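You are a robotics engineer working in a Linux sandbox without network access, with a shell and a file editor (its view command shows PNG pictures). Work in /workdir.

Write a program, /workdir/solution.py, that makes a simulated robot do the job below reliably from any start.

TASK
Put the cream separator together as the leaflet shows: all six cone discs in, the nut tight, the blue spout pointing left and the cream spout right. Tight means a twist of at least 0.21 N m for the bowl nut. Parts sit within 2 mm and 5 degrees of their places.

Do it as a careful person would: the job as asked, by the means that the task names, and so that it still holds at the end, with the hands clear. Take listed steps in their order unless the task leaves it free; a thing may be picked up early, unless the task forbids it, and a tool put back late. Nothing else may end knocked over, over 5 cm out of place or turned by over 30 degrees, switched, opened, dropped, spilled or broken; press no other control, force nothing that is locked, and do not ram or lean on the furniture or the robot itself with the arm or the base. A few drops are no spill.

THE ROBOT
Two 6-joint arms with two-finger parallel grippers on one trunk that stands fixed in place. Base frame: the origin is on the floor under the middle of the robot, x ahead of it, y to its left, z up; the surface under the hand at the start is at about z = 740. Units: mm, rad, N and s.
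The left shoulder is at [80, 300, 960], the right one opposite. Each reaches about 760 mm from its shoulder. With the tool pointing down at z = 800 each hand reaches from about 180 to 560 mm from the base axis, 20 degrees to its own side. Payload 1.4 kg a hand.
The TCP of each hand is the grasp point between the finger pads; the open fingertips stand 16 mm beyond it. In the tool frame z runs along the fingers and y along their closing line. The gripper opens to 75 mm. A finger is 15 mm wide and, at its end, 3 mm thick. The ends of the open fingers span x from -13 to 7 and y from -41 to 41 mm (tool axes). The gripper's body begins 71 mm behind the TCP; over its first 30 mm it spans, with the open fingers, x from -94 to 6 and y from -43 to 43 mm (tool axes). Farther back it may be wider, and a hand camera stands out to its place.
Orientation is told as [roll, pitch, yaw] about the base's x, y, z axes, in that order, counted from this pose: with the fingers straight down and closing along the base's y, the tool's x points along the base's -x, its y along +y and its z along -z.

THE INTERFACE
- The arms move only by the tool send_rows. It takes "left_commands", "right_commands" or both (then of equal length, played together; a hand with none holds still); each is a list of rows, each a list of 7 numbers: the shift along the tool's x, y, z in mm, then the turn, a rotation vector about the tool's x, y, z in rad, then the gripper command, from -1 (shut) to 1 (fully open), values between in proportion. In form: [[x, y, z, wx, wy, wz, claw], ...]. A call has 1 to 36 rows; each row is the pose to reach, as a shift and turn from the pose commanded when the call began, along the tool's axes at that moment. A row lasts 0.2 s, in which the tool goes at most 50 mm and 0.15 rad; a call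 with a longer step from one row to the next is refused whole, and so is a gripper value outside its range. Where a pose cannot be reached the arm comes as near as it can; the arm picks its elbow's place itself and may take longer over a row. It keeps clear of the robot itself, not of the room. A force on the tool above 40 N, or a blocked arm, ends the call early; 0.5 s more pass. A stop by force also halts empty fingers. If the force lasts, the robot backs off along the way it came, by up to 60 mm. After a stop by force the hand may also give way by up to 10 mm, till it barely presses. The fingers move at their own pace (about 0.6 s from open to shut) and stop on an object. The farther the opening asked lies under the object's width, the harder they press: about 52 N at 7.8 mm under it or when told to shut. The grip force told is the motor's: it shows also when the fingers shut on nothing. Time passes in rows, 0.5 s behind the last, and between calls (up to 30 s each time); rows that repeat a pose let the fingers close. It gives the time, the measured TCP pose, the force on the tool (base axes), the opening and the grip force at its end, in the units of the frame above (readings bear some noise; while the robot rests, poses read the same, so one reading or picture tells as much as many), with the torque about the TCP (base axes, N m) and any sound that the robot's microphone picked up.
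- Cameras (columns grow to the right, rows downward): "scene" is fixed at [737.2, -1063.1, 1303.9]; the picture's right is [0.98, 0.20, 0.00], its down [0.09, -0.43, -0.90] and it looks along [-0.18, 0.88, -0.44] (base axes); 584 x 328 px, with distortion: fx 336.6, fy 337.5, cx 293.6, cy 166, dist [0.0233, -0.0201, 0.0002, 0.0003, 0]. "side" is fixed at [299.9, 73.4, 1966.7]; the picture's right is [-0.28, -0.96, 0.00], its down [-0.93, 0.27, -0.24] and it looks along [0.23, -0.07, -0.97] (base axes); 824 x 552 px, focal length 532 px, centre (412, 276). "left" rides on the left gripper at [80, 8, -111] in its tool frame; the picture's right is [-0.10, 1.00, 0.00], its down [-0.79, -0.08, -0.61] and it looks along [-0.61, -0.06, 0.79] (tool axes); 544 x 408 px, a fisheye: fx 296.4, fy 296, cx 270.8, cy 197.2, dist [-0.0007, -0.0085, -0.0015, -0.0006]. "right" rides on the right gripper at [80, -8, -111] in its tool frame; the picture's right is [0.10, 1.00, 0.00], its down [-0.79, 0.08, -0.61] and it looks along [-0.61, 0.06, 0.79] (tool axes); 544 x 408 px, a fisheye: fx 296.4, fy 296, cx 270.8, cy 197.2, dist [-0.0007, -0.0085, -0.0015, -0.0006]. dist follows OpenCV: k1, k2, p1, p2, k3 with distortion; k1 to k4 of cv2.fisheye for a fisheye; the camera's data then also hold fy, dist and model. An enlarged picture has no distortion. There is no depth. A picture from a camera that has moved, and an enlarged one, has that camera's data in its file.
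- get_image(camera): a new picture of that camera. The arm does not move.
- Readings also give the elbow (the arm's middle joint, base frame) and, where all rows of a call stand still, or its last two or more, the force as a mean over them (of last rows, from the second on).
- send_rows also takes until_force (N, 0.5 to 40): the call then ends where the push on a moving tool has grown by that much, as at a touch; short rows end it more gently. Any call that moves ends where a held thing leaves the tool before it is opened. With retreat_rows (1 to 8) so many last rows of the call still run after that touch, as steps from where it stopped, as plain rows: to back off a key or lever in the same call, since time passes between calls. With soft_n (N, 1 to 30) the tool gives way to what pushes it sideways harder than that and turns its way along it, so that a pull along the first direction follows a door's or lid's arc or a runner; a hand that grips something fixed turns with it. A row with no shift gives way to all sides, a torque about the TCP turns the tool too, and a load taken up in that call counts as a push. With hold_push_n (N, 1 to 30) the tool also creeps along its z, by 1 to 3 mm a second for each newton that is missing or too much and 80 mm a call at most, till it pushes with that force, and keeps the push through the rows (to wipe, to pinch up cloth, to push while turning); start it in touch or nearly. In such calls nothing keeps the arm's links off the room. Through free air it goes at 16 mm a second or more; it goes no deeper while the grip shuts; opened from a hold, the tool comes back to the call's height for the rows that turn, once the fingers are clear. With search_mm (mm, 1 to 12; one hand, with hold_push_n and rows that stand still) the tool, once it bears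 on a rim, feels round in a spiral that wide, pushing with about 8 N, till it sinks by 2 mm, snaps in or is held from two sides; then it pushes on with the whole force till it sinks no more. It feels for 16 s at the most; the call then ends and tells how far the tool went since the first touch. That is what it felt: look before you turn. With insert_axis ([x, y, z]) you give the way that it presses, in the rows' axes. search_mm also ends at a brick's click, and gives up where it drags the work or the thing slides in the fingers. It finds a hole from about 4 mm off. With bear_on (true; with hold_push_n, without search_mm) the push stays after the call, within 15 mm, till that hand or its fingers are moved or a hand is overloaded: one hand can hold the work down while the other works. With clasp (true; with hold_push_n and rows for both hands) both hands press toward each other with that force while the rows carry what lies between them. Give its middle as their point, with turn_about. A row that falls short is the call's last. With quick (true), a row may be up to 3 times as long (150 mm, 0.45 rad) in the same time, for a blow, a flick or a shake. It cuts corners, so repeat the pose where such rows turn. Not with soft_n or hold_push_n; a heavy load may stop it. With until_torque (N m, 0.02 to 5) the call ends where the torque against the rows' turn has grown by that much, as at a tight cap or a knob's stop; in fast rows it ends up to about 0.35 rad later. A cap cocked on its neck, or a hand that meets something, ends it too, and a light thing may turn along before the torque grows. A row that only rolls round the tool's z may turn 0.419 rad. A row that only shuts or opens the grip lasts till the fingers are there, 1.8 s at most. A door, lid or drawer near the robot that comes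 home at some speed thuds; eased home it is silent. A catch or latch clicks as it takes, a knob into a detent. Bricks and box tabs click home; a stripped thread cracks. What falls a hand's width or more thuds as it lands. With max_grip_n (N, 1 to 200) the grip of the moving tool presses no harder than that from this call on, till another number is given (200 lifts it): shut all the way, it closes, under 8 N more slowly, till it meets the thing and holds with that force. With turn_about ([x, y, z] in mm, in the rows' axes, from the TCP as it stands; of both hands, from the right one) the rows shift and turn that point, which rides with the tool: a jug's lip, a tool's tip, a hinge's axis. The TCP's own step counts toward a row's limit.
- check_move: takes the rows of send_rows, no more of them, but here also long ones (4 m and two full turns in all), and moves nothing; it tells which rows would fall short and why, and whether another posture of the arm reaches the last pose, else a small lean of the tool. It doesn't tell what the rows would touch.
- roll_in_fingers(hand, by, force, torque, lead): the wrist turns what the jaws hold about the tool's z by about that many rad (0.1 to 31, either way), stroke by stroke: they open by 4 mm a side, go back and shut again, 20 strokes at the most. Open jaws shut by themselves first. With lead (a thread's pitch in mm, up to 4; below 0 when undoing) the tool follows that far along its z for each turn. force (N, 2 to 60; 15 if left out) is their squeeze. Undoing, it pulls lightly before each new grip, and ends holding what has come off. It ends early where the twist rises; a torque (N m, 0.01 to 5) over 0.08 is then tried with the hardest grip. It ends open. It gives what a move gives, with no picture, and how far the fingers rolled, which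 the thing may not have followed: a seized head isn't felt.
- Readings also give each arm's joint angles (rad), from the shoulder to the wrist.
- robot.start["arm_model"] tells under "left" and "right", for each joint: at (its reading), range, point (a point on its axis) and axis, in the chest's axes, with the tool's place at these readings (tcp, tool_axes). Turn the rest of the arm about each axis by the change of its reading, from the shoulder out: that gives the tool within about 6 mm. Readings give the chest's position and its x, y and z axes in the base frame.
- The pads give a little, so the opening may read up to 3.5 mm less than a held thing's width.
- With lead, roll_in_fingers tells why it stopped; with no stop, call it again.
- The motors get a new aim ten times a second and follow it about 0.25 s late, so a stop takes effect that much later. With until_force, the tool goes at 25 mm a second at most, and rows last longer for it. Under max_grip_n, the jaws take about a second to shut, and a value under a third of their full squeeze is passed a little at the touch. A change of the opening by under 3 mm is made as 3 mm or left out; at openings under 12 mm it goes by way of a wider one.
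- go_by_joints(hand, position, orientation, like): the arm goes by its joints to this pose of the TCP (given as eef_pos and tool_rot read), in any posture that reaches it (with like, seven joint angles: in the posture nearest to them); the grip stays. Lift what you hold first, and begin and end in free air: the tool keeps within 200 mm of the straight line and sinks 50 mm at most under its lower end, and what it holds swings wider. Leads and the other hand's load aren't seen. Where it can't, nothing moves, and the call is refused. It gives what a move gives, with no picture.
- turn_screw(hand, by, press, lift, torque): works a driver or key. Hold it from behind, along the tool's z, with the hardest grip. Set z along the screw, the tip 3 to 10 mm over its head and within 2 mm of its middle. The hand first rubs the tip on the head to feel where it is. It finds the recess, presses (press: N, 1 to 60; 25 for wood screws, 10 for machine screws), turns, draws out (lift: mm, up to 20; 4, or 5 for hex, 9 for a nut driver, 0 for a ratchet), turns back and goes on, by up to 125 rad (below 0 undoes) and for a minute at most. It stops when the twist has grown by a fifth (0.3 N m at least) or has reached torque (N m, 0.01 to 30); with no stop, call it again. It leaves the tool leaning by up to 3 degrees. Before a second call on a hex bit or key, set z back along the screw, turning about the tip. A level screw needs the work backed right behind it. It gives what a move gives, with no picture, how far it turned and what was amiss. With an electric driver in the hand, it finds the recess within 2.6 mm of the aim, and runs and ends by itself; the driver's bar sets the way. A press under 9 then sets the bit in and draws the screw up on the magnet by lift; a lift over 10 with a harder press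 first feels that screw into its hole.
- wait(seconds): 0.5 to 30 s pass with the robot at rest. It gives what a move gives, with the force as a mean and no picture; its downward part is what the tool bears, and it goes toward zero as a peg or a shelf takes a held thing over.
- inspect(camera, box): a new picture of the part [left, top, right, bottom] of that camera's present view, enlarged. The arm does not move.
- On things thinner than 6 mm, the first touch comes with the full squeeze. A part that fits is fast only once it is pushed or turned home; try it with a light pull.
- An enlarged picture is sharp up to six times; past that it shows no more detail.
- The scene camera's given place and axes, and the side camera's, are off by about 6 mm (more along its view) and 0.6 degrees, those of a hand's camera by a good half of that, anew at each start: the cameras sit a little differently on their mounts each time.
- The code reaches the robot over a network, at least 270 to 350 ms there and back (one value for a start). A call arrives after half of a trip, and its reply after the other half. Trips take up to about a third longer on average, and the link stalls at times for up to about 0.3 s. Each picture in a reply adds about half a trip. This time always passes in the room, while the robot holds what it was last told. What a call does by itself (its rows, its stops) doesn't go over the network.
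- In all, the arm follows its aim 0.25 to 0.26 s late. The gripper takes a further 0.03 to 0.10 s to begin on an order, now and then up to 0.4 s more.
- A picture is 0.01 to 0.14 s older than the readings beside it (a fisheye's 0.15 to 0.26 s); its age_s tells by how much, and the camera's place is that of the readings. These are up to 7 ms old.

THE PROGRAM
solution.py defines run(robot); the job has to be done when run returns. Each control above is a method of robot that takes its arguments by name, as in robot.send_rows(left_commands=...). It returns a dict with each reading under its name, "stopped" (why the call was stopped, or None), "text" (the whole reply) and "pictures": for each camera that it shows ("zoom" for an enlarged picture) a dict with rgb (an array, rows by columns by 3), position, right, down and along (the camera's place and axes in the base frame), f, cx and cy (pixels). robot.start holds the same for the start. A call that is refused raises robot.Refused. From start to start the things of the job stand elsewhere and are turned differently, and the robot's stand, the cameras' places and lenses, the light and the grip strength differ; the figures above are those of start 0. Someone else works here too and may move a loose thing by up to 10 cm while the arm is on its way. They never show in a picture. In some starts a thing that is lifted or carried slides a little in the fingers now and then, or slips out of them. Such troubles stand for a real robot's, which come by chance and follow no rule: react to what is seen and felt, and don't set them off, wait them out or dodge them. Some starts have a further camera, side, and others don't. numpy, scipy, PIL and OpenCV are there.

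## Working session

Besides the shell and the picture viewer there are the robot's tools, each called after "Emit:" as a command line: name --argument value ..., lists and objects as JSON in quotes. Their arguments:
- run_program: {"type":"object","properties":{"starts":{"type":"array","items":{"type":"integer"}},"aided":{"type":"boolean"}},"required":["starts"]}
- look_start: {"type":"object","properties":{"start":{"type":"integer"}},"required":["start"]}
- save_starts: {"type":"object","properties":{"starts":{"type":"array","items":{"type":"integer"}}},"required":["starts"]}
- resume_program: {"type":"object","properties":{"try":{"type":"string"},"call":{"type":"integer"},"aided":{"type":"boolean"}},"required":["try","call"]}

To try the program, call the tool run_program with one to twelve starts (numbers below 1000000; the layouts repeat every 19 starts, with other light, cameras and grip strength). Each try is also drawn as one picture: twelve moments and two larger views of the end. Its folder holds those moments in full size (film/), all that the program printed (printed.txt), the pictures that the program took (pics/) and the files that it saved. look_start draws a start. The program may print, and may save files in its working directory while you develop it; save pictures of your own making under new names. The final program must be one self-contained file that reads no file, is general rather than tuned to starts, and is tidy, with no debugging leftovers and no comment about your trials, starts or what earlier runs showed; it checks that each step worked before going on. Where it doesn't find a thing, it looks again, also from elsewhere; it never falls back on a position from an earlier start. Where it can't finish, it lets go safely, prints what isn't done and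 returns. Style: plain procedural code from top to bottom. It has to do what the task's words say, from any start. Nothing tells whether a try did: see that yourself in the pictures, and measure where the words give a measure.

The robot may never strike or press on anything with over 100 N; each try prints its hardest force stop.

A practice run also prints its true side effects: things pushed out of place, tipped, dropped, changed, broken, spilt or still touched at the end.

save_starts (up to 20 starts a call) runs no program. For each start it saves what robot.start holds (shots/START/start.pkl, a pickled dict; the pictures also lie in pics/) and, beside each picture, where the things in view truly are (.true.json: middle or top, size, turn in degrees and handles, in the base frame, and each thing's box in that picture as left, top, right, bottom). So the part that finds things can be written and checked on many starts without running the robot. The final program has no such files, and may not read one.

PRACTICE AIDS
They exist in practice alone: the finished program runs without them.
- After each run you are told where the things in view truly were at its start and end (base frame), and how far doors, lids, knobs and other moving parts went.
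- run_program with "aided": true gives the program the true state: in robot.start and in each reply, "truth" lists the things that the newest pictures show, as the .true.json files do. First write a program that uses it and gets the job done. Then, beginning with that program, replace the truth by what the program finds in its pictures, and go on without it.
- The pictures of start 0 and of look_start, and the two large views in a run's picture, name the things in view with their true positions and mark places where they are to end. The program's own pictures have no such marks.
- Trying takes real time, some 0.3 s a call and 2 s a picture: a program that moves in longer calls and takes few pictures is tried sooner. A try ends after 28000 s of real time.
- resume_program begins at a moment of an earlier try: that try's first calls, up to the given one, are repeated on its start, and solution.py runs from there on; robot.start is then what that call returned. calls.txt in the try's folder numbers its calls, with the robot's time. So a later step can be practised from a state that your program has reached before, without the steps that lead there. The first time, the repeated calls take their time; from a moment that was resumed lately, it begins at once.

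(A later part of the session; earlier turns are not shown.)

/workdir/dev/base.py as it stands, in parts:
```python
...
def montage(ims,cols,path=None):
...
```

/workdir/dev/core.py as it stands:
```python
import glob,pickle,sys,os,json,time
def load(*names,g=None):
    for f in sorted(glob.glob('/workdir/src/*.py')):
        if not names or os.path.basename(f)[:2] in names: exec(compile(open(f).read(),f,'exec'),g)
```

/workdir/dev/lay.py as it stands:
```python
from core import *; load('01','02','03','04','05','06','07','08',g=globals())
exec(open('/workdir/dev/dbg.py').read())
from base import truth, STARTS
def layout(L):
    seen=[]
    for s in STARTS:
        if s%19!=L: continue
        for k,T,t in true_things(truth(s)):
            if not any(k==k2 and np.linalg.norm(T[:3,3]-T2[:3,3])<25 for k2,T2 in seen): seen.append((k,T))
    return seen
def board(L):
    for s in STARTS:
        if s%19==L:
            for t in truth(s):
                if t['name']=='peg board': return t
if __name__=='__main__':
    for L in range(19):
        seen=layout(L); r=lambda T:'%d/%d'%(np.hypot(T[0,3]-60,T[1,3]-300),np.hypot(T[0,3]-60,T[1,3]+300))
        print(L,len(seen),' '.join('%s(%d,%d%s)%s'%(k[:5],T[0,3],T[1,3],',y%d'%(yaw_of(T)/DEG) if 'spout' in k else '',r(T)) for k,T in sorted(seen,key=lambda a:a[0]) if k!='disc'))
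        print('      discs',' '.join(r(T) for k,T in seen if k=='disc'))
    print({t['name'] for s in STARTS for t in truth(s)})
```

```bash
cd /workdir && cat src/01_geometry.py src/02_shapes.py src/03_pictures.py src/05_belief.py
```

```text
"""Puts the cream separator together. Units: mm, rad, N. Poses are 4 x 4 matrices."""
from itertools import product
from types import SimpleNamespace

import cv2
import numpy as np
from scipy.spatial.transform import Rotation

TABLE = 740.0
SIDE = {'left': 1.0, 'right': -1.0}
DOWN = np.diag([-1.0, 1.0, -1.0])
DEG = np.pi / 180


# ---------------------------------------------------------------- poses

def pose(place=(0, 0, 0), axes=np.eye(3)):
    T = np.zeros(np.broadcast_shapes(np.shape(place)[:-1], axes.shape[:-2]) + (4, 4))
    T[..., :3, :3], T[..., :3, 3], T[..., 3, 3] = axes, place, 1
    return T


def turn(vector):
    return cv2.Rodrigues(np.array(vector, float))[0]


def turn_vector(axes):
    return Rotation.from_matrix(axes).as_rotvec()


def spin(axis, angle):
    c, s = np.cos(angle), np.sin(angle)
    i, j = (axis + 1) % 3, (axis + 2) % 3
    R = np.zeros(np.shape(angle) + (3, 3))
    R[..., axis, axis], R[..., i, i], R[..., i, j], R[..., j, i], R[..., j, j] = 1, c, -s, s, c
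    return R


def inverse(T):
    return pose(-T[:3, 3] @ T[:3, :3], T[:3, :3].T)


def carry_points(T, points):
    if T.ndim > 2:
        return points @ np.swapaxes(T[..., :3, :3], -1, -2) + T[..., None, :3, 3]
    return np.asarray(points, float) @ T[:3, :3].T + T[:3, 3]


def shifted(T, shift):
    return pose(T[..., :3, 3] + shift, T[..., :3, :3])


def raised(T, height):
    return shifted(T, [0, 0, height])


def nudged(T, change):
    """T shifted by change[:3] and turned about its own origin by change[3:], in the outer frame's axes."""
    return pose(T[..., :3, 3] + change[:3], turn(change[3:]) @ T[..., :3, :3])


def difference(T, origin):
    return np.r_[T[:3, 3] - origin[:3, 3], turn_vector(T[:3, :3] @ origin[:3, :3].T)]


def wrap(angle):
    return (angle + np.pi) % (2 * np.pi) - np.pi


def yaw_of(T):
    return np.arctan2(T[1, 0], T[0, 0])


def lean_of(T):
    return np.arccos(np.clip(T[2, 2], -1, 1))


def circle(radius, height, count):
    angle = np.arange(count) * 2 * np.pi / count
    return np.c_[radius * np.cos(angle), radius * np.sin(angle), np.full(count, height)]


def tool_axes(tilt, heading):
    """Fingers tilted from straight down toward the heading, closing along a level line."""
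    return spin(2, heading) @ spin(1, -tilt) @ DOWN


# ---------------------------------------------------------------- shapes of the parts
# Every part is a turned shape: (radius, height, edge weight) round its section, anticlockwise.

SECTION = {
    'base': [(0, 0, 0), (72, 0, .6), (72, 8, .6), (50, 16, 0), (43, 35, 0), (42, 94, 0), (61.5, 94, 1), (61.5, 106, 1),
             (58.5, 106, .7), (58.5, 100, 0), (37, 100, 0), (37, 108, 1), (31, 108, .5), (31, 110.5, .7), (16, 128, .7),
             (8.85, 128, .5), (8.85, 186, .5), (7.35, 189, 1), (0, 189, 0)],
    'ring': [(31.6, 0, 1), (36, 0, 1), (36, 4, 1), (31.6, 4, 1)],
    'disc': [(28, 0, 0), (30, 0, 1), (30, 1.45, 1), (16, 18.1, 1), (9.5, 18.1, 1), (9.5, 16.5, 0), (15, 16.5, 0)],
    'necked disc': [(28, 0, 0), (30, 0, 1), (30, 1.45, 1), (16, 18.1, 1), (12.5, 18.1, .5), (12.5, 36.2, 1),
                    (9.5, 36.2, 1), (9.5, 16.5, 0), (15, 16.5, 0)],
    'hood': [(32, 0, 0), (35, 0, 1), (35, 30, 1), (16.5, 52, 1), (16.5, 67, 1), (9.45, 67, 1), (9.45, 50, 0),
             (32, 28, 0)],
    'nut': [(9.3, 0, 0), (15.1, 0, 1), (15.1, 12, 1), (9.3, 12, 1)],
    'milk spout': [(48, 0, 0), (57, 0, .5), (57, 6, 0), (61.5, 6, 1), (61.5, 42, 1), (58.45, 42, 1), (58.45, 9, 0),
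                   (50.3, 8.6, .3), (33, 60, 1), (30.85, 60, 1)],
    'cream spout': [(49, 0, 0), (57, 0, .5), (57, 6, 0), (61.5, 6, 1), (61.5, 42, 1), (58.45, 42, 1), (58.45, 9.5, 0),
                    (51, 9.5, .3), (21, 42, 1), (18.76, 42, 1)],
    'chamber': [(0, 0, 0), (56.6, 0, .5), (56.6, 6, 0), (61.5, 6, 1), (61.5, 9, 1), (36, 26, 1), (36, 56, 1),
                (33, 56, 1), (33, 26, .5), (0, 26, 0)],
    'float': [(0, 0.7, 0), (29, 0.7, 1), (29, 8.5, 1), (5.9, 12, .5), (5.9, 24.3, 1), (0, 24.3, 0)],
    'can': [(0, 0, 0), (31, 0, .3), (31, 8, 0), (38, 8, .01), (65.25, 24.5, .3), (81.1, 42.4, 1), (86.2, 84, .01),
            (88, 86, 1), (84.5, 86, 1), (78.5, 43.5, .3), (30, 9, 0), (0, 9, 0)],
    'tube': [(0, 0, 0), (7, 0, .01), (7, 68, .01), (5.6, 71.9, .01), (2.2, 74.4, .01), (0, 74.4, 0)],
    'board': [(0, 0, 0), (56, 0, 0), (56, 8, 0), (0, 8, 0)],
    'peg': [(0, 0, 0), (12, 0, 0), (12, 41, 0), (0, 41, 0)],
    'bar': [(0, 0, 0), (4.5, 0, 0), (4.5, 36, 0), (0, 36, 0)],
    'crank': [(0, 0, 0), (20, 0, 0), (20, 92, 0), (0, 92, 0)],
    'handle': [(0, 0, 0), (11, 0, 0), (11, 135, 0), (0, 135, 0)],
}
SECTION = {kind: np.array(rows, float) for kind, rows in SECTION.items()}
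TUBE = pose((61.5, 0, 22), spin(1, np.pi / 2 + 0.134))
RADIUS = {kind: rows[:, 0].max() for kind, rows in SECTION.items()}
HEIGHT = {kind: rows[:, 1].max() for kind, rows in SECTION.items()}
DISCS = [f'disc {n}' for n in range(1, 7)]
ORDER = ['ring', *DISCS, 'necked disc', 'hood', 'nut', 'milk spout', 'cream spout', 'chamber', 'float', 'can']

# A finger's outline as the hand's camera sees it, in tool axes, y counted outward from its pad.
FINGER_INNER = np.array([(6.7, 0, 14.6), (-4.6, 0, 14.9), (-19.5, 0, -2.8), (-32.2, 0, -24)])
FINGER_OUTER = np.array([(6.4, 2.7, 15), (6.4, 7.55, -11.9), (6.6, 16, -32.6), (6.5, 23, -48.9), (10.1, 22.7, -58.9)])


def kind_of(name):
    return 'disc' if name in DISCS else name


def solids(kind, T):
    """The turned shapes that make up a part, each with its pose."""
    return [(kind, T), ('tube', T @ TUBE)] if kind.endswith('spout') else [(kind, T)]


def hidden(points, eye, section):
    """Which points a turned shape hides from the eye (all in the shape's frame)."""
    sight = eye - points
    r0, z0 = section[:, 0:1], section[:, 1:2]
    r1, z1 = np.roll(r0, -1), np.roll(z0, -1)
    z1 = np.where(np.abs(z1 - z0) < 0.02, z0 + 0.02, z1)
    slope = (r1 - r0) / (z1 - z0)
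    u, v = r0 + slope * (points[:, 2] - z0), slope * sight[:, 2]
    a = (sight[:, :2] ** 2).sum(1) - v * v
    b = (points[:, :2] * sight[:, :2]).sum(1) - u * v
    c = (points[:, :2] ** 2).sum(1) - u * u
    covered = np.zeros(len(points), bool)
    with np.errstate(all='ignore'):
        root = np.sqrt(b * b - a * c)
        for s in ((-b - root) / a, (-b + root) / a):
            z = points[:, 2] + s * sight[:, 2]
            covered |= ((s > 0) & (s < 1) & ((z - z0) * (z - z1) < 0)).any(0)
    return covered


def turned_edges(kind, eye, step):
    """The edges of a turned shape that show from the eye: points, directions and weights in its frame."""
    section = SECTION[kind]
    corner, weight = section[:, :2], section[:, 2]
    run = np.roll(corner, -1, 0) - corner
    length = np.linalg.norm(run, axis=1)
    normal = np.c_[run[:, 1], -run[:, 0]] / length[:, None]
    rows = []
    for i in np.flatnonzero(weight):
        count = max(12, int(2 * np.pi * corner[i, 0] / step))
        angle = np.arange(count) * 2 * np.pi / count
        toward = np.c_[eye[0] * np.cos(angle) + eye[1] * np.sin(angle), np.full(count, eye[2])] - corner[i]
        crease = (toward @ normal[i] > 0) & (toward @ normal[i - 1] > 0)
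        strength = weight[i] * np.where(crease, 0.05 if kind == 'ring' else 0.6, 1)
        rows.append(np.c_[angle, strength, np.tile(np.r_[corner[i], normal[i] + normal[i - 1], 0, 0, 1], (count, 1))])
        if normal[i, 0] < 0.2 or length[i] < 2 or not weight[(i + 1) % len(weight)]:
            continue
        graze = (normal[i] @ corner[i] - normal[i, 1] * eye[2]) / (normal[i, 0] * np.hypot(*eye[:2]) + 1e-9)
        if abs(graze) < 0.98:
            count = max(1, int(length[i] / step))
            along = corner[i] + (np.arange(count)[:, None] + 0.5) / count * run[i]
            for sign in (-1, 1):
                angle = np.arctan2(eye[1], eye[0]) + sign * np.arccos(graze)
                rows.append(np.c_[np.tile([angle, 1], (count, 1)), along,
                                  np.tile(np.r_[normal[i], run[i] / length[i], 0], (count, 1))])
    angle, strength, r, z, out_r, out_z, run_r, run_z, around = np.vstack(rows).T
    c, s = np.cos(angle), np.sin(angle)
    points = np.c_[r * c, r * s, z]
    shown = ~hidden(points + 0.1 * np.c_[out_r * c, out_r * s, out_z], eye, section)
    return points[shown], np.c_[run_r * c - around * s, run_r * s + around * c, run_z][shown], strength[shown]


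def part_edges(kind, T, eye, step, blockers=()):
    """The edges of a part that show from the eye, past its own solids and the blockers, in the part's frame."""
    found = []
    for shape, local in solids(kind, np.eye(4)):
        points, directions, weights = turned_edges(shape, carry_points(inverse(T @ local), eye), step)
        world = carry_points(T @ local, points)
        shown = np.ones(len(points), bool)
        for other, place in [s for s in solids(kind, T) if s[0] != shape] + list(blockers):
            back = inverse(place)
            shown &= ~hidden(carry_points(back, world + 0.002 * (eye - world)), carry_points(back, eye), SECTION[other])
        found.append((carry_points(local, points[shown]), directions[shown] @ local[:3, :3].T, weights[shown]))
    return [np.concatenate(column) for column in zip(*found)]


def finger_edges(opening):
    points, directions = [], []
    tip = FINGER_OUTER[0] * [1, 0, 1] + [[0, 0.5, 0], [0, 2, 0]]
    for line, counts in ((FINGER_INNER, (3, 10, 5)), (FINGER_OUTER, (10, 6, 3, 3)), (tip, (4,))):
        for a, b, count in zip(line, line[1:], counts):
            along = a + (np.arange(count)[:, None] + 0.5) / count * (b - a) + [0, opening / 2, 0]
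            for sign in (1, -1):
                points.append(along * [1, sign, 1])
                directions.append(np.tile((b - a) / np.linalg.norm(b - a) * [1, sign, 1], (count, 1)))
    points = np.vstack(points)
    return points, np.vstack(directions), np.ones(len(points))


# ---------------------------------------------------------------- pictures and edges

BINS = 12


def project(picture, points):
    """Pixels of points given in the camera's frame."""
    x, y, z = np.moveaxis(points, -1, 0)
    if picture.get('model') == 'fisheye':
        r = np.hypot(x, y) + 1e-9
        angle = np.arctan2(r, z)
        scale = angle * np.polyval([*picture['dist'][::-1], 1], angle ** 2) / r
    else:
        scale = 1 / np.maximum(z, 1)
        if picture.get('dist') is not None:
            scale = scale * np.polyval([*picture['dist'][1::-1], 1], np.minimum((x * x + y * y) * scale ** 2, 2))
    return np.stack([picture['f'] * x * scale + picture['cx'],
                     picture.get('fy', picture['f']) * y * scale + picture['cy']], -1)


def camera_pose(picture):
    u, _, vt = np.linalg.svd(np.array([picture['right'], picture['down'], picture['along']], float).T)
    return pose(picture['position'], u @ vt)


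def sample(image, pixels):
    pixels = pixels.astype(np.float32)
    return cv2.remap(image, pixels[..., 0], pixels[..., 1], cv2.INTER_LINEAR, borderMode=cv2.BORDER_REPLICATE)


def find_edges(picture):
    """Adds a softened picture and maps of its thin edges, one for each direction."""
    soft = cv2.GaussianBlur(np.sqrt(picture['rgb'].astype(np.float32) + 4), (0, 0), 0.9)
    gx, gy = cv2.Sobel(soft, -1, 1, 0) / 8, cv2.Sobel(soft, -1, 0, 1) / 8
    xx, xy, yy = [cv2.GaussianBlur(a.sum(2), (0, 0), 0.8) for a in (gx * gx, gx * gy, gy * gy)]
    size, angle = np.sqrt(np.hypot(xx - yy, 2 * xy)), 0.5 * np.arctan2(2 * xy, xx - yy)
    noise = float(np.percentile(np.sqrt(xx + yy), 35))
    grid = np.stack(np.meshgrid(np.arange(size.shape[1]), np.arange(size.shape[0])), -1).astype(np.float32)
    across = np.stack([np.cos(angle), np.sin(angle)], -1)
    near = {k: sample(size, grid + k * across) for k in (-3, -1, 1, 3)}
    sharp = size - 0.7 * np.minimum(near[3], near[-3])
    edge = (size >= np.maximum(near[1], near[-1])) * sharp ** 2 / (sharp ** 2 + (2 * noise + 0.03) ** 2)
    edge = edge / np.abs(across).max(2) * picture['free']
    off = [np.abs((angle * BINS / np.pi - k + BINS / 2) % BINS - BINS / 2) for k in range(BINS)]
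    picture.update(soft=soft, noise=noise, levels={},
                   thin=[(edge * np.clip(1.5 - d, 0, 1)).astype(np.float32) for d in off])


def edge_level(picture, blur):
    """The edge maps spread by `blur` pixels, less their local mean so that clutter scores nothing."""
    if blur not in picture['levels']:
        shrink, maps = max(1, blur // 2), []
        for edge in picture['thin']:
            edge = edge[:edge.shape[0] // shrink * shrink, :edge.shape[1] // shrink * shrink]
            edge = cv2.resize(edge, None, fx=1 / shrink, fy=1 / shrink, interpolation=cv2.INTER_AREA)
            edge = np.minimum(cv2.GaussianBlur(edge, (0, 0), blur / shrink) * blur * 2.5, 1)
            window = (8 * blur // shrink) | 1
            maps.append(np.pad(edge - 0.7 * cv2.blur(edge, (window, window)), 1))
        picture['levels'][blur] = shrink, np.array(maps)
    return picture['levels'][blur]


def edge_score(picture, blur, pixels, normals, weights):
    """How well outlines (one to each row of pixels) lie on the picture's edges, from 0 to about 0.7."""
    shrink, maps = edge_level(picture, blur)
    _, rows, columns = maps.shape
    direction = np.round(np.arctan2(normals[:, 1], normals[:, 0]) * BINS / np.pi).astype(np.int32) % BINS
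    x = np.clip((pixels[..., 0] + 0.5) / shrink + 1, 0, columns - 1).astype(np.int32)
    y = np.clip((pixels[..., 1] + 0.5) / shrink + 1, 0, rows - 1).astype(np.int32)
    return maps.ravel()[(direction * rows + y) * columns + x] @ (weights / weights.sum()).astype(np.float32)


def drawn(picture, T, edges):
    """Edges of a body whose pose in the camera is T: pixels, normals, weights, and how the pixels move with T."""
    points = carry_points(T, edges[0])
    pixels = project(picture, points)
    rows, columns = picture['free'].shape
    at = np.clip(np.round(pixels).astype(int), 0, [columns - 1, rows - 1])
    keep = picture['free'][at[:, 1], at[:, 0]] & (points[:, 2] > 5)
    points, pixels = points[keep], pixels[keep]
    slope = np.stack([project(picture, points + 0.05 * e) - pixels for e in np.eye(3)], -1) / 0.05
    along = np.einsum('nij,nj->ni', slope, edges[1][keep] @ T[:3, :3].T)
    normals = np.c_[along[:, 1], -along[:, 0]] / (np.linalg.norm(along, axis=1, keepdims=True) + 1e-9)
    moves = np.concatenate([slope, np.cross((points - T[:3, 3])[:, None], slope)], -1)
    return pixels, normals, edges[2][keep], moves


def best_few(guesses, scores, count, scale, gap):
    order = np.argsort(-scores)[:600]
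    guesses, scores = guesses[order], scores[order]
    alive, kept = np.ones(len(order), bool), []
    while alive.any() and len(kept) < count:
        kept.append(np.argmax(alive))
        alive &= np.linalg.norm((guesses - guesses[kept[-1]]) * scale, axis=1) > gap
    return guesses[kept], scores[kept]


def search(picture, pixels, normals, weights, moves):
    """The best few changes, in standard deviations, that lay the outline on the picture's edges; coarse to fine."""
    across = np.einsum('ni,nik->nk', normals, moves)
    values, modes = np.linalg.eigh((across * weights[:, None]).T @ across / weights.sum())
    reach = np.sqrt(np.maximum(values[-6:], 1e-9))
    modes = modes[:, -6:]
    flat = (moves @ modes).reshape(-1, len(reach)).T.astype(np.float32)
    pixels = pixels.astype(np.float32)

    def score(guesses, blur):
        placed = pixels + (guesses.astype(np.float32) @ flat).reshape(len(guesses), -1, 2)
        return edge_score(picture, blur, placed, normals, weights) - 0.004 * (guesses ** 2).sum(1)

    blur = 1
    while blur < 32 and np.prod(np.maximum(1, 5 * reach / blur)) > 6000:
        blur *= 2
    counts = np.maximum(1, np.round(5.2 * reach / blur)).astype(int)
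    guesses = np.stack(np.meshgrid(*[(np.arange(n) - (n - 1) / 2) * 5.4 / n for n in counts]), -1)
    guesses = guesses.reshape(-1, len(reach))
    guesses = guesses[(guesses ** 2).sum(1) < 12]
    scores, count, dice = score(guesses, blur), 24, np.random.default_rng(0)
    while blur:
        guesses = best_few(guesses, scores, count, reach, 1.5 * blur)[0]
        finer = max(1, blur // 2)
        scores = score(guesses, finer)
        for spread in (0.6, 0.4, 0.25):
            tries = dice.normal(size=(len(guesses), 50, len(reach))) * spread * np.minimum(blur / reach, 1.3)
            tries += guesses[:, None]
            results = score(tries.reshape(-1, len(reach)), finer).reshape(len(guesses), -1)
            better = results.max(1) > scores
            guesses[better] = tries[np.arange(len(guesses)), results.argmax(1)][better]
            scores = np.maximum(scores, results.max(1))
        blur, count = blur // 2, max(8, count * 2 // 3)
    return best_few(guesses, scores, 3, reach, 2)[0] @ modes.T


def edge_offsets(picture, pixels, normals, half):
    """How far along each normal the nearest clear edge lies, and how clear it is."""
    steps = np.arange(-half - 1, half + 2)
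    line = pixels[:, None] + steps[:, None] * normals[:, None]
    sideways = np.c_[-normals[:, 1], normals[:, 0]][:, None]
    strip = sum(sample(picture['soft'], line + k * sideways) for k in (-2, -1, 0, 1, 2)) / 5
    contrast = np.linalg.norm(strip[:, 2:] - strip[:, :-2], axis=2)
    a, b, c = contrast[:, :-2], contrast[:, 1:-1], contrast[:, 2:]
    merit = ((b >= a) & (b > c)) * b / (b + 0.3) * np.exp(-0.5 * (steps[2:-2] / (0.6 * half)) ** 2)
    at = np.arange(len(merit)), merit.argmax(1)
    a, b, c = a[at], b[at], c[at]
    offsets = steps[2:-2][at[1]] + np.clip(0.5 * (a - c) / np.minimum(a - 2 * b + c, -1e-6), -0.5, 0.5)
    return offsets, (merit[at] > 0) * b * b / (b * b + (3 * picture['noise'] + 0.08) ** 2)


# ---------------------------------------------------------------- what is believed
# One Kalman filter holds all that is uncertain, six numbers to a slot: each arm's joint offsets, the seat of its
# shoulder and of its camera, its play at the last few pictures, and the pose of each part.

SLOTS, PLAY_SLOTS = 38, 8
SHOULDER_DROOP = -0.9 * DEG
DEAD_BAND = np.array([0.15, 0.38, 0.29, 0.28, 0.22, 0.21]) * DEG
world = SimpleNamespace()


def new_slot():
    world.used += 1
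    return world.used - 1


def reset_slot(slot, spread, axes=np.eye(6)):
    span = slice(6 * slot, 6 * slot + 6)
    world.mean[slot] = 0
    world.cov[span] = world.cov[:, span] = 0
    world.cov[span, span] = axes @ np.diag(np.square(spread)) @ axes.T
    return slot


def spread_of(across, up, lean, yaw=0.0):
    return [across, across, up, lean * DEG, lean * DEG, yaw * DEG]


def reset_lead(arm):
    """Each joint's aim lies ahead of it by its sag, and by its friction the way it moves."""
    arm.lead, arm.doubt = np.c_[np.zeros(6), DEAD_BAND], np.tile(np.diag([0.3 * DEG, 0.06 * DEG]) ** 2, (6, 1, 1))


def start_belief(robot):
    world.robot, world.used, world.parts, world.arms, world.fixtures = robot, 0, {}, {}, []
    world.mean, world.cov = np.zeros((SLOTS, 6)), np.zeros((6 * SLOTS, 6 * SLOTS))
    world.slots = {name: new_slot() for name in ['base', *ORDER]}
    for hand in SIDE:
        world.arms[hand] = SimpleNamespace(
            offsets=reset_slot(new_slot(), np.array([0.7, 0.8, 0.8, 2.4, 1.6, 2.5]) * DEG),
            seat=reset_slot(new_slot(), spread_of(1.2, 1.2, 0.45)), lens=new_slot(),
            plays=[new_slot() for _ in range(PLAY_SLOTS)], moved=True, grip=1.0)
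        reset_lead(world.arms[hand])
    note(robot.start)
    for hand, arm in world.arms.items():
        arm.aim, arm.mount = arm.read, inverse(arm.read) @ camera_pose(robot.start['pictures'][hand])
        arm.home, arm.home_joints = arm.read[:3, 3], arm.joints
        arm.bias = arm.read[:3, :3] @ (CAMERA_ON_HAND * [1, SIDE[hand], 1] - arm.mount[:3, 3])
        arm.mount[:3, 3] = CAMERA_ON_HAND * [1, SIDE[hand], 1]
        reset_slot(arm.lens, [2, 2, 4.5, 0.3 * DEG, 0.3 * DEG, 0.3 * DEG], np.kron(np.eye(2), arm.mount[:3, :3]))
        world.mean[arm.seat] = np.r_[-arm.bias, 0, SHOULDER_DROOP, 0]


def note(reply):
    """Keeps the readings of a reply."""
    for hand, arm in world.arms.items():
        axes = Rotation.from_euler('xyz', reply[hand + '_tool_rot']).as_matrix() @ DOWN
        arm.read = pose(reply[hand + '_eef_pos'], axes)
        arm.joints = backward(shifted(arm.read, -shoulder(hand)))[0]
        arm.opening, arm.force = reply[hand + '_grip_width'], np.array(reply[hand + '_ft_force'])
        arm.torque = np.array(reply[hand + '_ft_torque'])
    return reply


def stance():
    return {hand: (arm.joints, arm.plays[0]) for hand, arm in world.arms.items()}


def seat_pose(hand):
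    """The shoulder's pose, such that the TCP read true at the start, where the arm was zeroed."""
    arm = world.arms[hand]
    seat = nudged(pose(arm.home), world.mean[arm.seat])
    return seat @ pose(-forward(arm.home_joints + world.mean[arm.offsets])[:3, 3])


def tool_pose(hand, then=None):
    """Where the tool truly is (or was, in an earlier stance)."""
    arm, (joints, play) = world.arms[hand], (then or stance())[hand]
    return nudged(seat_pose(hand) @ forward(joints + world.mean[arm.offsets]), world.mean[play])


def joints_for(hand, T):
    """What the joints read when the tool is truly at T, and how far the arm could still stretch."""
    arm = world.arms[hand]
    joints, slack = backward(inverse(seat_pose(hand)) @ nudged(T, -world.mean[arm.plays[0]]), least=2.2)
    return joints - world.mean[arm.offsets], slack


def lens_pose(hand):
    arm = world.arms[hand]
    return nudged(arm.mount, world.mean[arm.lens])


def eye_pose(picture):
    return tool_pose(picture['hand'], picture['stance']) @ lens_pose(picture['hand'])


def believe(name, on, T, spread):
    """From now on the part is at T on the bench (None), in a hand or on the base."""
    axes = np.kron(np.eye(2), T[:3, :3] if on in SIDE else np.eye(3))
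    world.parts[name] = SimpleNamespace(kind=kind_of(name), on=on, T=T, slot=reset_slot(world.slots[name], spread, axes))


def loosen(name, spread):
    """Allows for a part having shifted that much since it was last seen."""
    part = world.parts[name]
    axes, span = np.kron(np.eye(2), part.T[:3, :3]), slice(6 * part.slot, 6 * part.slot + 6)
    world.cov[span, span] += axes @ np.diag(np.square(spread)) @ axes.T


def local_pose(name):
    part = world.parts[name]
    return nudged(part.T, world.mean[part.slot])


def part_pose(name, then=None):
    on = world.parts[name].on
    return (np.eye(4) if on is None else tool_pose(on, then) if on in SIDE else part_pose(on, then)) @ local_pose(name)


def slots_of(name, then):
    if name is None:
        return set()
    if name in SIDE:
        return {world.arms[name].offsets, world.arms[name].seat, then[name][1]}
    return {world.parts[name].slot} | slots_of(world.parts[name].on, then)


def linearise(predict, slots):
    """A predicted pose, its covariance with the whole state, and its own."""
    T, slope = predict(), np.zeros((6, 6 * SLOTS))
    for slot in slots:
        for k in range(6):
            world.mean[slot, k] += 1e-5
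            slope[:, 6 * slot + k] = difference(predict(), T) / 1e-5
            world.mean[slot, k] -= 1e-5
    shared = world.cov @ slope.T
    return T, shared, slope @ shared


def learn(shared, prior, change, information):
    """Takes in that a predicted pose is better off by `change`, known with that information."""
    gain = np.linalg.solve(prior, shared.T).T
    world.mean += (gain @ change).reshape(-1, 6)
    world.cov -= gain @ (prior - np.linalg.inv(np.linalg.inv(prior) + information)) @ gain.T


def pin(name, height):
    """Takes in that a part stands level at this height."""
    T, shared, prior = linearise(lambda: local_pose(name), [world.parts[name].slot])
    information = np.diag([0, 0, 0.25 ** -2, (0.25 * DEG) ** -2, (0.25 * DEG) ** -2, 0])
    error = difference(pose([*T[:2, 3], height], spin(2, yaw_of(T))), T)
    learn(shared, prior, np.linalg.solve(information + np.linalg.inv(prior), information @ error), information)
```

```bash
cd /workdir && ls runs/043_start64 | head -50; ls runs/043_start64/pics | head -20; grep -n "milk" runs/043_start64/trace.txt | cut -c1-170 | head -24; cat dev/det5.py | head -60
```

```text
calls.txt
film
film.png
pics
printed.txt
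see_001.jpg
see_002.jpg
see_003.jpg
see_004.jpg
see_005.jpg
see_006.jpg
see_007.jpg
see_008.jpg
see_009.jpg
see_010.jpg
see_011.jpg
see_012.jpg
see_013.jpg
see_014.jpg
see_015.jpg
see_016.jpg
see_017.jpg
see_018.jpg
see_019.jpg
see_020.jpg
see_021.jpg
see_022.jpg
see_023.jpg
see_024.jpg
see_025.jpg
see_026.jpg
see_027.jpg
see_028.jpg
see_029.jpg
see_030.jpg
see_031.jpg
see_032.jpg
see_033.jpg
see_034.jpg
see_035.jpg
see_036.jpg
see_037.jpg
see_038.jpg
see_039.jpg
see_040.jpg
see_041.jpg
see_042.jpg
see_043.jpg
see_044.jpg
see_045.jpg
000_left.json
000_left.png
000_right.json
000_right.png
000_scene.json
000_scene.png
000_side.json
000_side.png
005_left.json
005_left.png
008_left.json
008_left.png
010_left.json
010_left.png
014_right.json
014_right.png
017_right.json
017_right.png
019_right.json
019_right.png
488:[430] CHECKPOINT milk spout clock 1179
489:[430] > fit milk spout
490:[430]   > make_ready milk spout
491:[430]     PLAN milk spout left tilt 45 head -42 cost 6.7 spot <[460. -60. 740.] y140> slack 32
492:[430]     > take left milk spout <[-37.  47.  39.] y40>
493:[433]       see#244 l w milk spout fit 0.70 OK at [684.7 152.4 741. ] axis [-0.1  0. ] yaw 98.2 inno [-2.1  4.   0.3]
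494:[435]       see#245 l z milk spout fit 0.74 OK at [684.8 152.4 741. ] axis [-0.3 -0.1] yaw 96.8 inno [-0.   0.8 -0.7]
496:[440]       see#246 l z milk spout fit 0.82 OK at [687.8 150.3 780. ] axis [-0.8 -0.5] yaw 96.7 inno [0.6 1.3 3.1]
498:[440]     > set_down left milk spout <[460. -60. 740.] y140>
499:[443]       LETGO milk spout [-184.2  -12.3    3.9] axis [0.1 0.4] yaw 140.1
500:[445]     PLAN milk spout right tilt 50 head 80 cost 2.0 spot None slack 207
502:[445]   > take right milk spout <[51. 32. 39.] y120>
503:[448]     see#247 r w milk spout fit 0.61 OK at [460.6 -60.9 739.3] axis [-0.9 -0.1] yaw 137.9 inno [ 0.6 -0.7  0.5]
504:[450]     see#248 r z milk spout fit 0.71 OK at [461.  -60.9 738.9] axis [-1.1 -0.4] yaw 138.0 inno [-0.8 -0.9  0.1]
506:[458]     see#249 r w milk spout fit 0.72 OK at [461.3 -57.4 779.5] axis [-0.4 -0.4] yaw 137.7 inno [ 0.9 -0.8  3.5]
508:[458]   > set_on right milk spout
509:[461]     see#250 r z milk spout fit 0.70 OK at [647.1 -45.  945.3] axis [-2.6 -1.9] yaw 86.2 inno [-0.1 -0.4  1. ]
514:[462]     see#255 l z milk spout fit 0.60 OK at [646.9 -48.4 944.9] axis [-2.8 -1.9] yaw 86.2 inno [-0.8 -0.1  1.1]
515:[466]     see#256 r z milk spout fit 0.68 OK at [644.1 -47.  944.5] axis [-1.1 -0.9] yaw 87.8 inno [-0.1 -0.2  0.3]
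520:[467]     see#261 l z milk spout fit 0.60 OK at [642.7 -48.4 944.6] axis [-1.4 -1. ] yaw 87.9 inno [-0.5  0.6  0.1]
521:[468]     lined milk spout [  0.7   0.5 204.4] axis [-0.8 -0.6] yaw 90.2
522:[470]     see#262 r z milk spout fit 0.73 OK at [646.  -47.5 853.3] axis [-0.  -0.1] yaw 90.0 inno [ 0.1 -0.2  0.2]
527:[471]     see#267 l z milk spout fit 0.61 OK at [644.7 -47.7 854.5] axis [-0.3 -0.5] yaw 87.1 inno [ 0.4  1.8 -1.9]
528:[472]     lined milk spout [  0.3  -0.1 111.3] axis [-0.1 -0.1] yaw 90.0
from core import *; load(g=globals())
exec(open('/workdir/dev/dbg.py').read())
from lay import layout
DBG.save=False; DBG.quiet=True; DBG.echo=True
np.set_printoptions(precision=1)
def replay(d,s):
    st=pickle.load(open('/workdir/shots/%d/start.pkl'%s,'rb')); R=SimpleNamespace(start=st); start_belief(R); pics=[]
    for h,a in world.arms.items():
        pics.append(dict(st['pictures'][h],hand=h,stance=stance(),opening=a.opening)); observe_fingers(pics[-1])
    for h,a in world.arms.items():
        for f in sorted(glob.glob(d+'/pics/*_%s.json'%h),key=lambda f:int(os.path.basename(f).split('_')[0]))[1:4]:
            p=dict(st['pictures'][h]); p.update(json.load(open(f))); p['rgb']=cv2.imread(f[:-4]+'png')[...,::-1].copy()
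            a.read=shifted(camera_pose(p),a.bias)@inverse(a.mount); a.joints=backward(shifted(a.read,-shoulder(h)))[0]
            a.plays=a.plays[-1:]+a.plays[:-1]; reset_slot(a.plays[0],spread_of(1.2,1,.17,.17)); pics.append(dict(p,hand=h,stance=stance(),opening=a.opening))
        observe_fingers(pics[-3])
    return [mask_hand(p) for p in pics]
_b=borne_out; _o=observe; LOG=[]
def observe(p,n,need=0.5):
    f=_o(p,n,need); DBG.f.append(f); return f
def borne_out(p,n,*a):
    DBG.f=[]; P=part_pose(n); r=_b(p,n,*a); e=min([np.linalg.norm(T[:3,3]-P[:3,3]) for k,T in true if k==kind_of(n)]+[999*(n!='base')])
    LOG.append((s,kind_of(n),bool(r),e,sorted(DBG.f)[::-1][:4],P[:3,3])); return r
if __name__=='__main__':
  runs={}
  for d in sorted(glob.glob('/workdir/runs/*_start*')):
    if os.path.basename(d)[:3]>='029' and os.path.basename(d)[:3] not in('031','032','033','034','036','037','038') and int(d.split('start')[1])<59: runs[int(d.split('start')[1])]=d
  todo=sorted(runs)[int(sys.argv[1])::2] if len(sys.argv)==2 else map(int,sys.argv[2:])
  for s in todo:
    pics=replay(runs[s],s); true=layout(s%19); t0=time.time(); ok=find_base(pics); find_missing(pics); err={}
    for n in world.parts:
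        if n!='base':
            P=part_pose(n); T=min([T for k,T in true if k==kind_of(n)],key=lambda T:np.linalg.norm(T[:3,3]-P[:3,3])); err[n]=np.linalg.norm(T[:3,3]-P[:3,3])+('spout' in n)*abs(wrap(yaw_of(P)-yaw_of(T)))/DEG
    w=max(err,key=err.get); m=[n for n in ORDER if n not in world.parts]
    if m or err[w]>9: print(s,ok,'missing',m,'worst',w,'%.1f'%err[w],'time',round(time.time()-t0),flush=True)
  pickle.dump(LOG,open('/workdir/tmp/log%s.pkl'%sys.argv[1],'wb'))
```

```bash
cd /workdir && cat dev/dbg.py dev/full.py dev/mk.sh dev/show.py; python dev/show.py 043_start64 244 245 246 248 250 255
```

```text
# ---- development aids (never part of the final program)
import pickle, time, functools
NAME={'sealing ring':'ring','cone disc':'disc','bowl hood':'hood','bowl nut':'nut','float chamber':'chamber','milk can':'can'}
DBG=SimpleNamespace(n=0,save=True,quiet=False,moves=False,log=[],calls=0,last=None,lines=[],depth=0,echo=False,clock=0,truth=False)
np.set_printoptions(suppress=True,precision=1,linewidth=170)
def say(*a):
    line=' '.join(str(x) for x in a); DBG.lines.append('[%d] '%DBG.calls+'  '*DBG.depth+line)
    if DBG.echo: print(DBG.lines[-1])
    else: open('trace.txt','a').write(DBG.lines[-1]+'\n')
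def true_things(tr):
    out=[]
    for t in tr:
        k=NAME.get(t['name'],t['name'])
        if k not in SECTION: continue
        y=t['yaw']*DEG; c=np.array(t['centre'][:2])
        if k.endswith('spout'): c=c-37*np.array([np.cos(y),np.sin(y)])
        out.append([k,pose([*c,t['foot_top_z'][0]],spin(2,y)),t])
    return out
_match=match
def match(picture,expected,prior,edges_at):
    r=_match(picture,expected,prior,edges_at); DBG.match=(r[0],expected,edges_at); return r
_refine=refine
def refine(picture,T,expected,prior,edges_at):
    r=_refine(picture,T,expected,prior,edges_at); DBG.match=(r[0],expected,edges_at); return r
_observe=observe
def observe(picture,name,need=0.5):
    fit=_observe(picture,name,need); T,E,edges_at=DBG.match
    if DBG.quiet: return fit
    DBG.n+=1; W=eye_pose(picture)@T
    say('see#%d'%DBG.n,picture['hand'][0],'z' if picture.get('model') is None else 'w',name,'fit %.2f'%fit,'OK' if fit>=need else 'NO','at',W[:3,3],'axis',W[:2,2]/DEG,*(['yaw %.1f'%(yaw_of(W)/DEG)] if 'spout' in name else []),'inno',difference(T,E)[:3])
    if DBG.save:
        im=(255*(picture['rgb']/255.)**0.7).astype(np.uint8)
        for u in drawn(picture,T,edges_at(T,5))[0]: cv2.circle(im,(int(u[0]*8),int(u[1]*8)),6,(0,255,0) if fit>=need else (255,0,0),-1,cv2.LINE_AA,3)
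        im=np.ascontiguousarray(im[::-1,::-1]); cv2.putText(im,'%d %s %.2f'%(DBG.n,name,fit),(4,16),0,0.55,(255,255,0),1)
        cv2.imwrite('see_%03d.jpg'%DBG.n,im[...,::-1],[1,80])
    return fit
def tell(hand,what=''):
    a=world.arms[hand]; T=tool_pose(hand)
    say(what,hand[0],'tcp',T[:3,3],'open %.1f'%a.opening,'F',a.force,'M',np.round(a.torque*100))
def truth_now(*kinds):
    r=world.robot.get_image(camera='side' if 'side' in world.robot.start['pictures'] else 'scene')
    for k,T,t in true_things(r.get('truth',[])):
        if k in kinds: say('TRUE',k,T[:3,3],'top',t['foot_top_z'][1],'tilt',t['tilt'],'yaw',t['yaw'])
def snap(tag,cam='scene',X=None,half=25):
    p=world.robot.start['pictures'][cam]; c=project(p,carry_points(inverse(camera_pose(p)),np.array(X,float)))
    im=world.robot.inspect(camera=cam,box=[int(c[0]-half),int(c[1]-half),int(c[0]+half),int(c[1]+half)])['pictures']['zoom']['rgb']
    cv2.imwrite('snap_%s.jpg'%tag,(255*(im/255.)**0.7).astype(np.uint8)[...,::-1])
def checkpoint(tag):
    d={k:v for k,v in vars(world).items() if k!='robot'}; d['_start']=world.robot.start; d['_calls']=DBG.calls
    d['_start']={k:v for k,v in d['_start'].items() if k!='pictures'}|{'pictures':{c:{k:v for k,v in p.items() if k!='rgb'} for c,p in d['_start']['pictures'].items()}}
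    pickle.dump(d,open('world_%03d.pkl'%DBG.calls,'wb')); say('CHECKPOINT',tag)
class Counted:
    def __init__(s,robot,start=None): s.r=robot; s.start=start or robot.start; s.Refused=robot.Refused
    def __getattr__(s,k):
        f=getattr(s.r,k)
        def g(**kw):
            DBG.calls+=1; r=f(**kw); DBG.last=r; DBG.clock=r.get('clock',DBG.clock)
            if r.get('truth'): DBG.truth=r['truth']
            if r.get('stopped'): say('STOPPED',r['stopped'])
            if r.get('sound'): say('SOUND',r['sound'])
            if k=='wait': say('wait')
            return r
        return g
def restore(robot,path):
    d=pickle.load(open(path,'rb')); DBG.calls=d.pop('_calls'); st=d.pop('_start'); vars(world).update(d); world.robot=Counted(robot,st)
    if 'left_eef_pos' in robot.start: note(robot.start)
def short(x):
    if isinstance(x,SimpleNamespace): return '{'+' '.join('%s=%s'%(k,'%.0f'%(v/DEG) if k in('tilt','heading','slant') else short(v)) for k,v in vars(x).items())+'}'
    if isinstance(x,np.ndarray): return '<%s y%.0f>'%(x[:3,3].round(),yaw_of(x)/DEG) if x.shape==(4,4) else str(x) if x.size<8 else '..'
    if isinstance(x,(float,np.floating)): return '%.1f'%x
    if isinstance(x,(list,tuple)): return '('+','.join(short(v) for v in x[:4])+')'
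    if isinstance(x,dict): return '..'
    return getattr(x,'__name__',None) or str(x)
def traced(name,quiet=False,after=None,before=None):
    if name not in globals(): return
    f=globals()[name]
    def g(*a,**k):
        if before: before(*a,**k)
        say('>',name,*map(short,a)); DBG.depth+=1; q=DBG.quiet; DBG.quiet=q or quiet
        try: r=f(*a,**k)
        finally: DBG.depth-=1; DBG.quiet=q
        if r is not None: say('<',name,short(r))
        if after: after(r,*a,**k)
        return r
    globals()[name]=g
def watched(name,after):
    if name not in globals(): return
    f=globals()[name]
    def g(*a,**k):
        r=f(*a,**k); after(r,*a,**k); return r
    globals()[name]=g
# ---- tracing of the whole job
DBG.save=True
def _pl(r,name):
    if r is not None:
        G=upright(part_pose(name))@r.grip; say('PLAN',name,r.hand,'tilt %.0f head %.0f cost %.1f'%(np.arccos(-G[2,2])/DEG,np.arctan2(G[1,2],G[0,2])/DEG,r.cost),'spot',None if r.spot is None else short(r.spot),'slack %.0f'%joints_for(r.hand,G)[1])
    else: say('PLAN',name,'NONE')
watched('plan',_pl)
watched('set_grip',lambda r,h,o,f=200: o==0 and tell(h,'gripped'))
watched('lower',lambda r,h,n,y,z: tell(h,'lowered %s to %.0f is %.1f off %s lean %.1f'%(r,z,foot_of(n),part_pose(n)[:2,3]-on_axis(foot_of(n))[:2,3],lean_of(part_pose(n))/DEG)))
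_follow=follow
def follow(hand,path,forces=None,opening=None,free=False,**o):
    r=_follow(hand,path,forces,opening,free,**o)
    if forces is not None: tell(hand,('stroke' if o else 'wiggled')+' %s'%r)
    return r
def _si(r,h,n,T):
    say('SITS',n,'%.2f'%miss(n),*((local_pose(n)[:3,3],'lean %.1f yaw %.1f'%(lean_of(local_pose(n))/DEG,yaw_of(local_pose(n))/DEG)) if n in world.parts else ()))
    if DBG.truth: say('TRUTH',' | '.join('%s %s z%.0f t%s%s'%(k,T[:2,3],T[2,3],t['tilt'],' y%s'%t['yaw'] if 'spout' in k or k=='nut' else '') for k,T,t in true_things(DBG.truth) if np.linalg.norm(T[:2,3]-part_pose('base')[:2,3])<25 and (k==kind_of(n) or k in('hood','nut','necked disc') or ORDER.index(n)>10>1 and k not in('disc','ring'))),'axis',on_axis(WAY_DOWN[n].seat)[:3,3])
    if ORDER.index(n)>10: say('STACK',*[local_pose(o)[:2,3] for o in ORDER[10:] if o in world.parts and world.parts[o].on=='base'])
watched('check_seat',_si)
def _held(tag,n):
    T=inverse(part_pose('base'))@part_pose(n); say(tag,n,T[:3,3],'axis',T[:2,2]/DEG,*(['yaw %.1f'%(yaw_of(T)/DEG)] if n in POINTING else []))
watched('line_up',lambda r,h,n,*a:_held('lined',n))
_let_go=let_go
def let_go(h,n): _held('LETGO',n); _let_go(h,n)
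watched('plan_drawing',lambda r,n,d:say('DRAW',n,short(r),*(() if r is None else ('tilt %.0f'%(np.arccos(-r.grip[2,2])/DEG),'from',part_pose(n)[:3,3]))))
def _ti(r):
    if DBG.truth: say('TRUTH',[t for t in DBG.truth if 'nut' in t['name']])
watched('tighten',_ti)
watched('ring_shows',lambda r,h:say('RING',r))
watched('settle',lambda r,h,T,w=1.2,tries=3,free=True:tries==8 and _held('nested',held_by(h)))
def _ro(r,h,g,o):
    poses=np.array([T for a,b in zip([tool_pose(h)]+r,r) for T in between(a,b,15,0.1)]); n=held_by(h); balls=np.vstack(hand_balls(h,o)+((part_balls(kind_of(n),local_pose(n)),) if n else ()))
    g=gap(poses,balls,obstacles()); m=reach_margin(h,poses).min()
    if g.min()<10 or m<0: say('route',h[0],[tuple(T[:3,3].round().astype(int).tolist()) for T in r],'gap %.0f (ends %.0f %.0f) reach %.1f'%(g.min(),g[0],g[-1],m))
watched('route',_ro)
for n in ('take','set_on','set_down','tighten','find_again','draw_near','make_ready','put_aside','cup_near'): traced(n)
traced('first_look',quiet=True,after=lambda r:say('missing',[n for n in ORDER if n not in world.parts]))
traced('find_missing',quiet=True)
traced('fit',before=lambda n:(checkpoint(n+' clock %.0f'%DBG.clock)))
_run=run
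def run(robot):
    t0=time.strftime('%H:%M'); _run(Counted(robot)); say('END clock',DBG.clock); print('calls',DBG.calls,'clock',DBG.clock,'wall',t0,time.strftime('%H:%M'))
_pin=pin
def pin(n,h):
    a=local_pose(n); _pin(n,h)
    if world.parts[n].on=='base' and ORDER.index(n)>9: say('PIN',n,a[:3,3]-[0,0,h],a[:2,2]/DEG,'>',local_pose(n)[:2,3])
#!/bin/bash
cd /workdir
cat src/[0-9]*.py dev/dbg.py "$@" > solution.py
import sys,cv2,numpy as np,glob
sys.path.insert(0,'/workdir/dev')
from base import montage
d=sorted(glob.glob('/workdir/runs/'+sys.argv[1]+'*'))[0]; size=int(sys.argv[2]); ims=[]
for a in sys.argv[3:]:
    f=f'{d}/see_{int(a):03d}.jpg' if a.isdigit() else f'{d}/snap_{a}.jpg' if '.' not in a else f'{d}/{a}'
    im=cv2.imread(f)[...,::-1]; k=size/max(im.shape[:2]); ims.append(cv2.resize(im,None,fx=k,fy=k,interpolation=cv2.INTER_AREA))
montage(ims,min(len(ims),1400//size),'/workdir/tmp/a.png')
```

View /workdir/tmp/a.png

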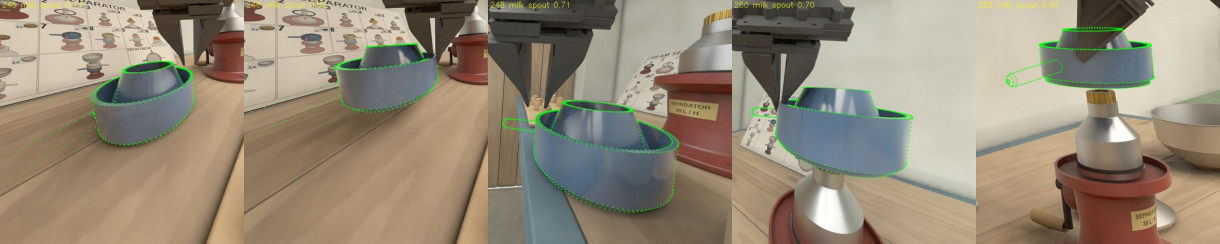

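```bash
cd /workdir && python - <<'E'
import cv2,numpy as np,sys
sys.path.insert(0,'dev')
from base import montage
d='runs/043_start64/pics/'
ims=[np.ascontiguousarray(cv2.imread(d+f+'.png')[::-1,::-1,::-1]) for f in ['000_left','005_left','008_left','010_left','017_right','019_right']]
montage([cv2.resize(i,None,fx=.85,fy=.85,interpolation=cv2.INTER_AREA) for i in ims],3,'tmp/a.png')
E
cat dev/lay.py; cat dev/core.py
```

```text
from core import *; load('01','02','03','04','05','06','07','08',g=globals())
exec(open('/workdir/dev/dbg.py').read())
from base import truth, STARTS
def layout(L):
    seen=[]
    for s in STARTS:
        if s%19!=L: continue
        for k,T,t in true_things(truth(s)):
            if not any(k==k2 and np.linalg.norm(T[:3,3]-T2[:3,3])<25 for k2,T2 in seen): seen.append((k,T))
    return seen
def board(L):
    for s in STARTS:
        if s%19==L:
            for t in truth(s):
                if t['name']=='peg board': return t
if __name__=='__main__':
    for L in range(19):
        seen=layout(L); r=lambda T:'%d/%d'%(np.hypot(T[0,3]-60,T[1,3]-300),np.hypot(T[0,3]-60,T[1,3]+300))
        print(L,len(seen),' '.join('%s(%d,%d%s)%s'%(k[:5],T[0,3],T[1,3],',y%d'%(yaw_of(T)/DEG) if 'spout' in k else '',r(T)) for k,T in sorted(seen,key=lambda a:a[0]) if k!='disc'))
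        print('      discs',' '.join(r(T) for k,T in seen if k=='disc'))
    print({t['name'] for s in STARTS for t in truth(s)})
import glob,pickle,sys,os,json,time
def load(*names,g=None):
    for f in sorted(glob.glob('/workdir/src/*.py')):
        if not names or os.path.basename(f)[:2] in names: exec(compile(open(f).read(),f,'exec'),g)
```

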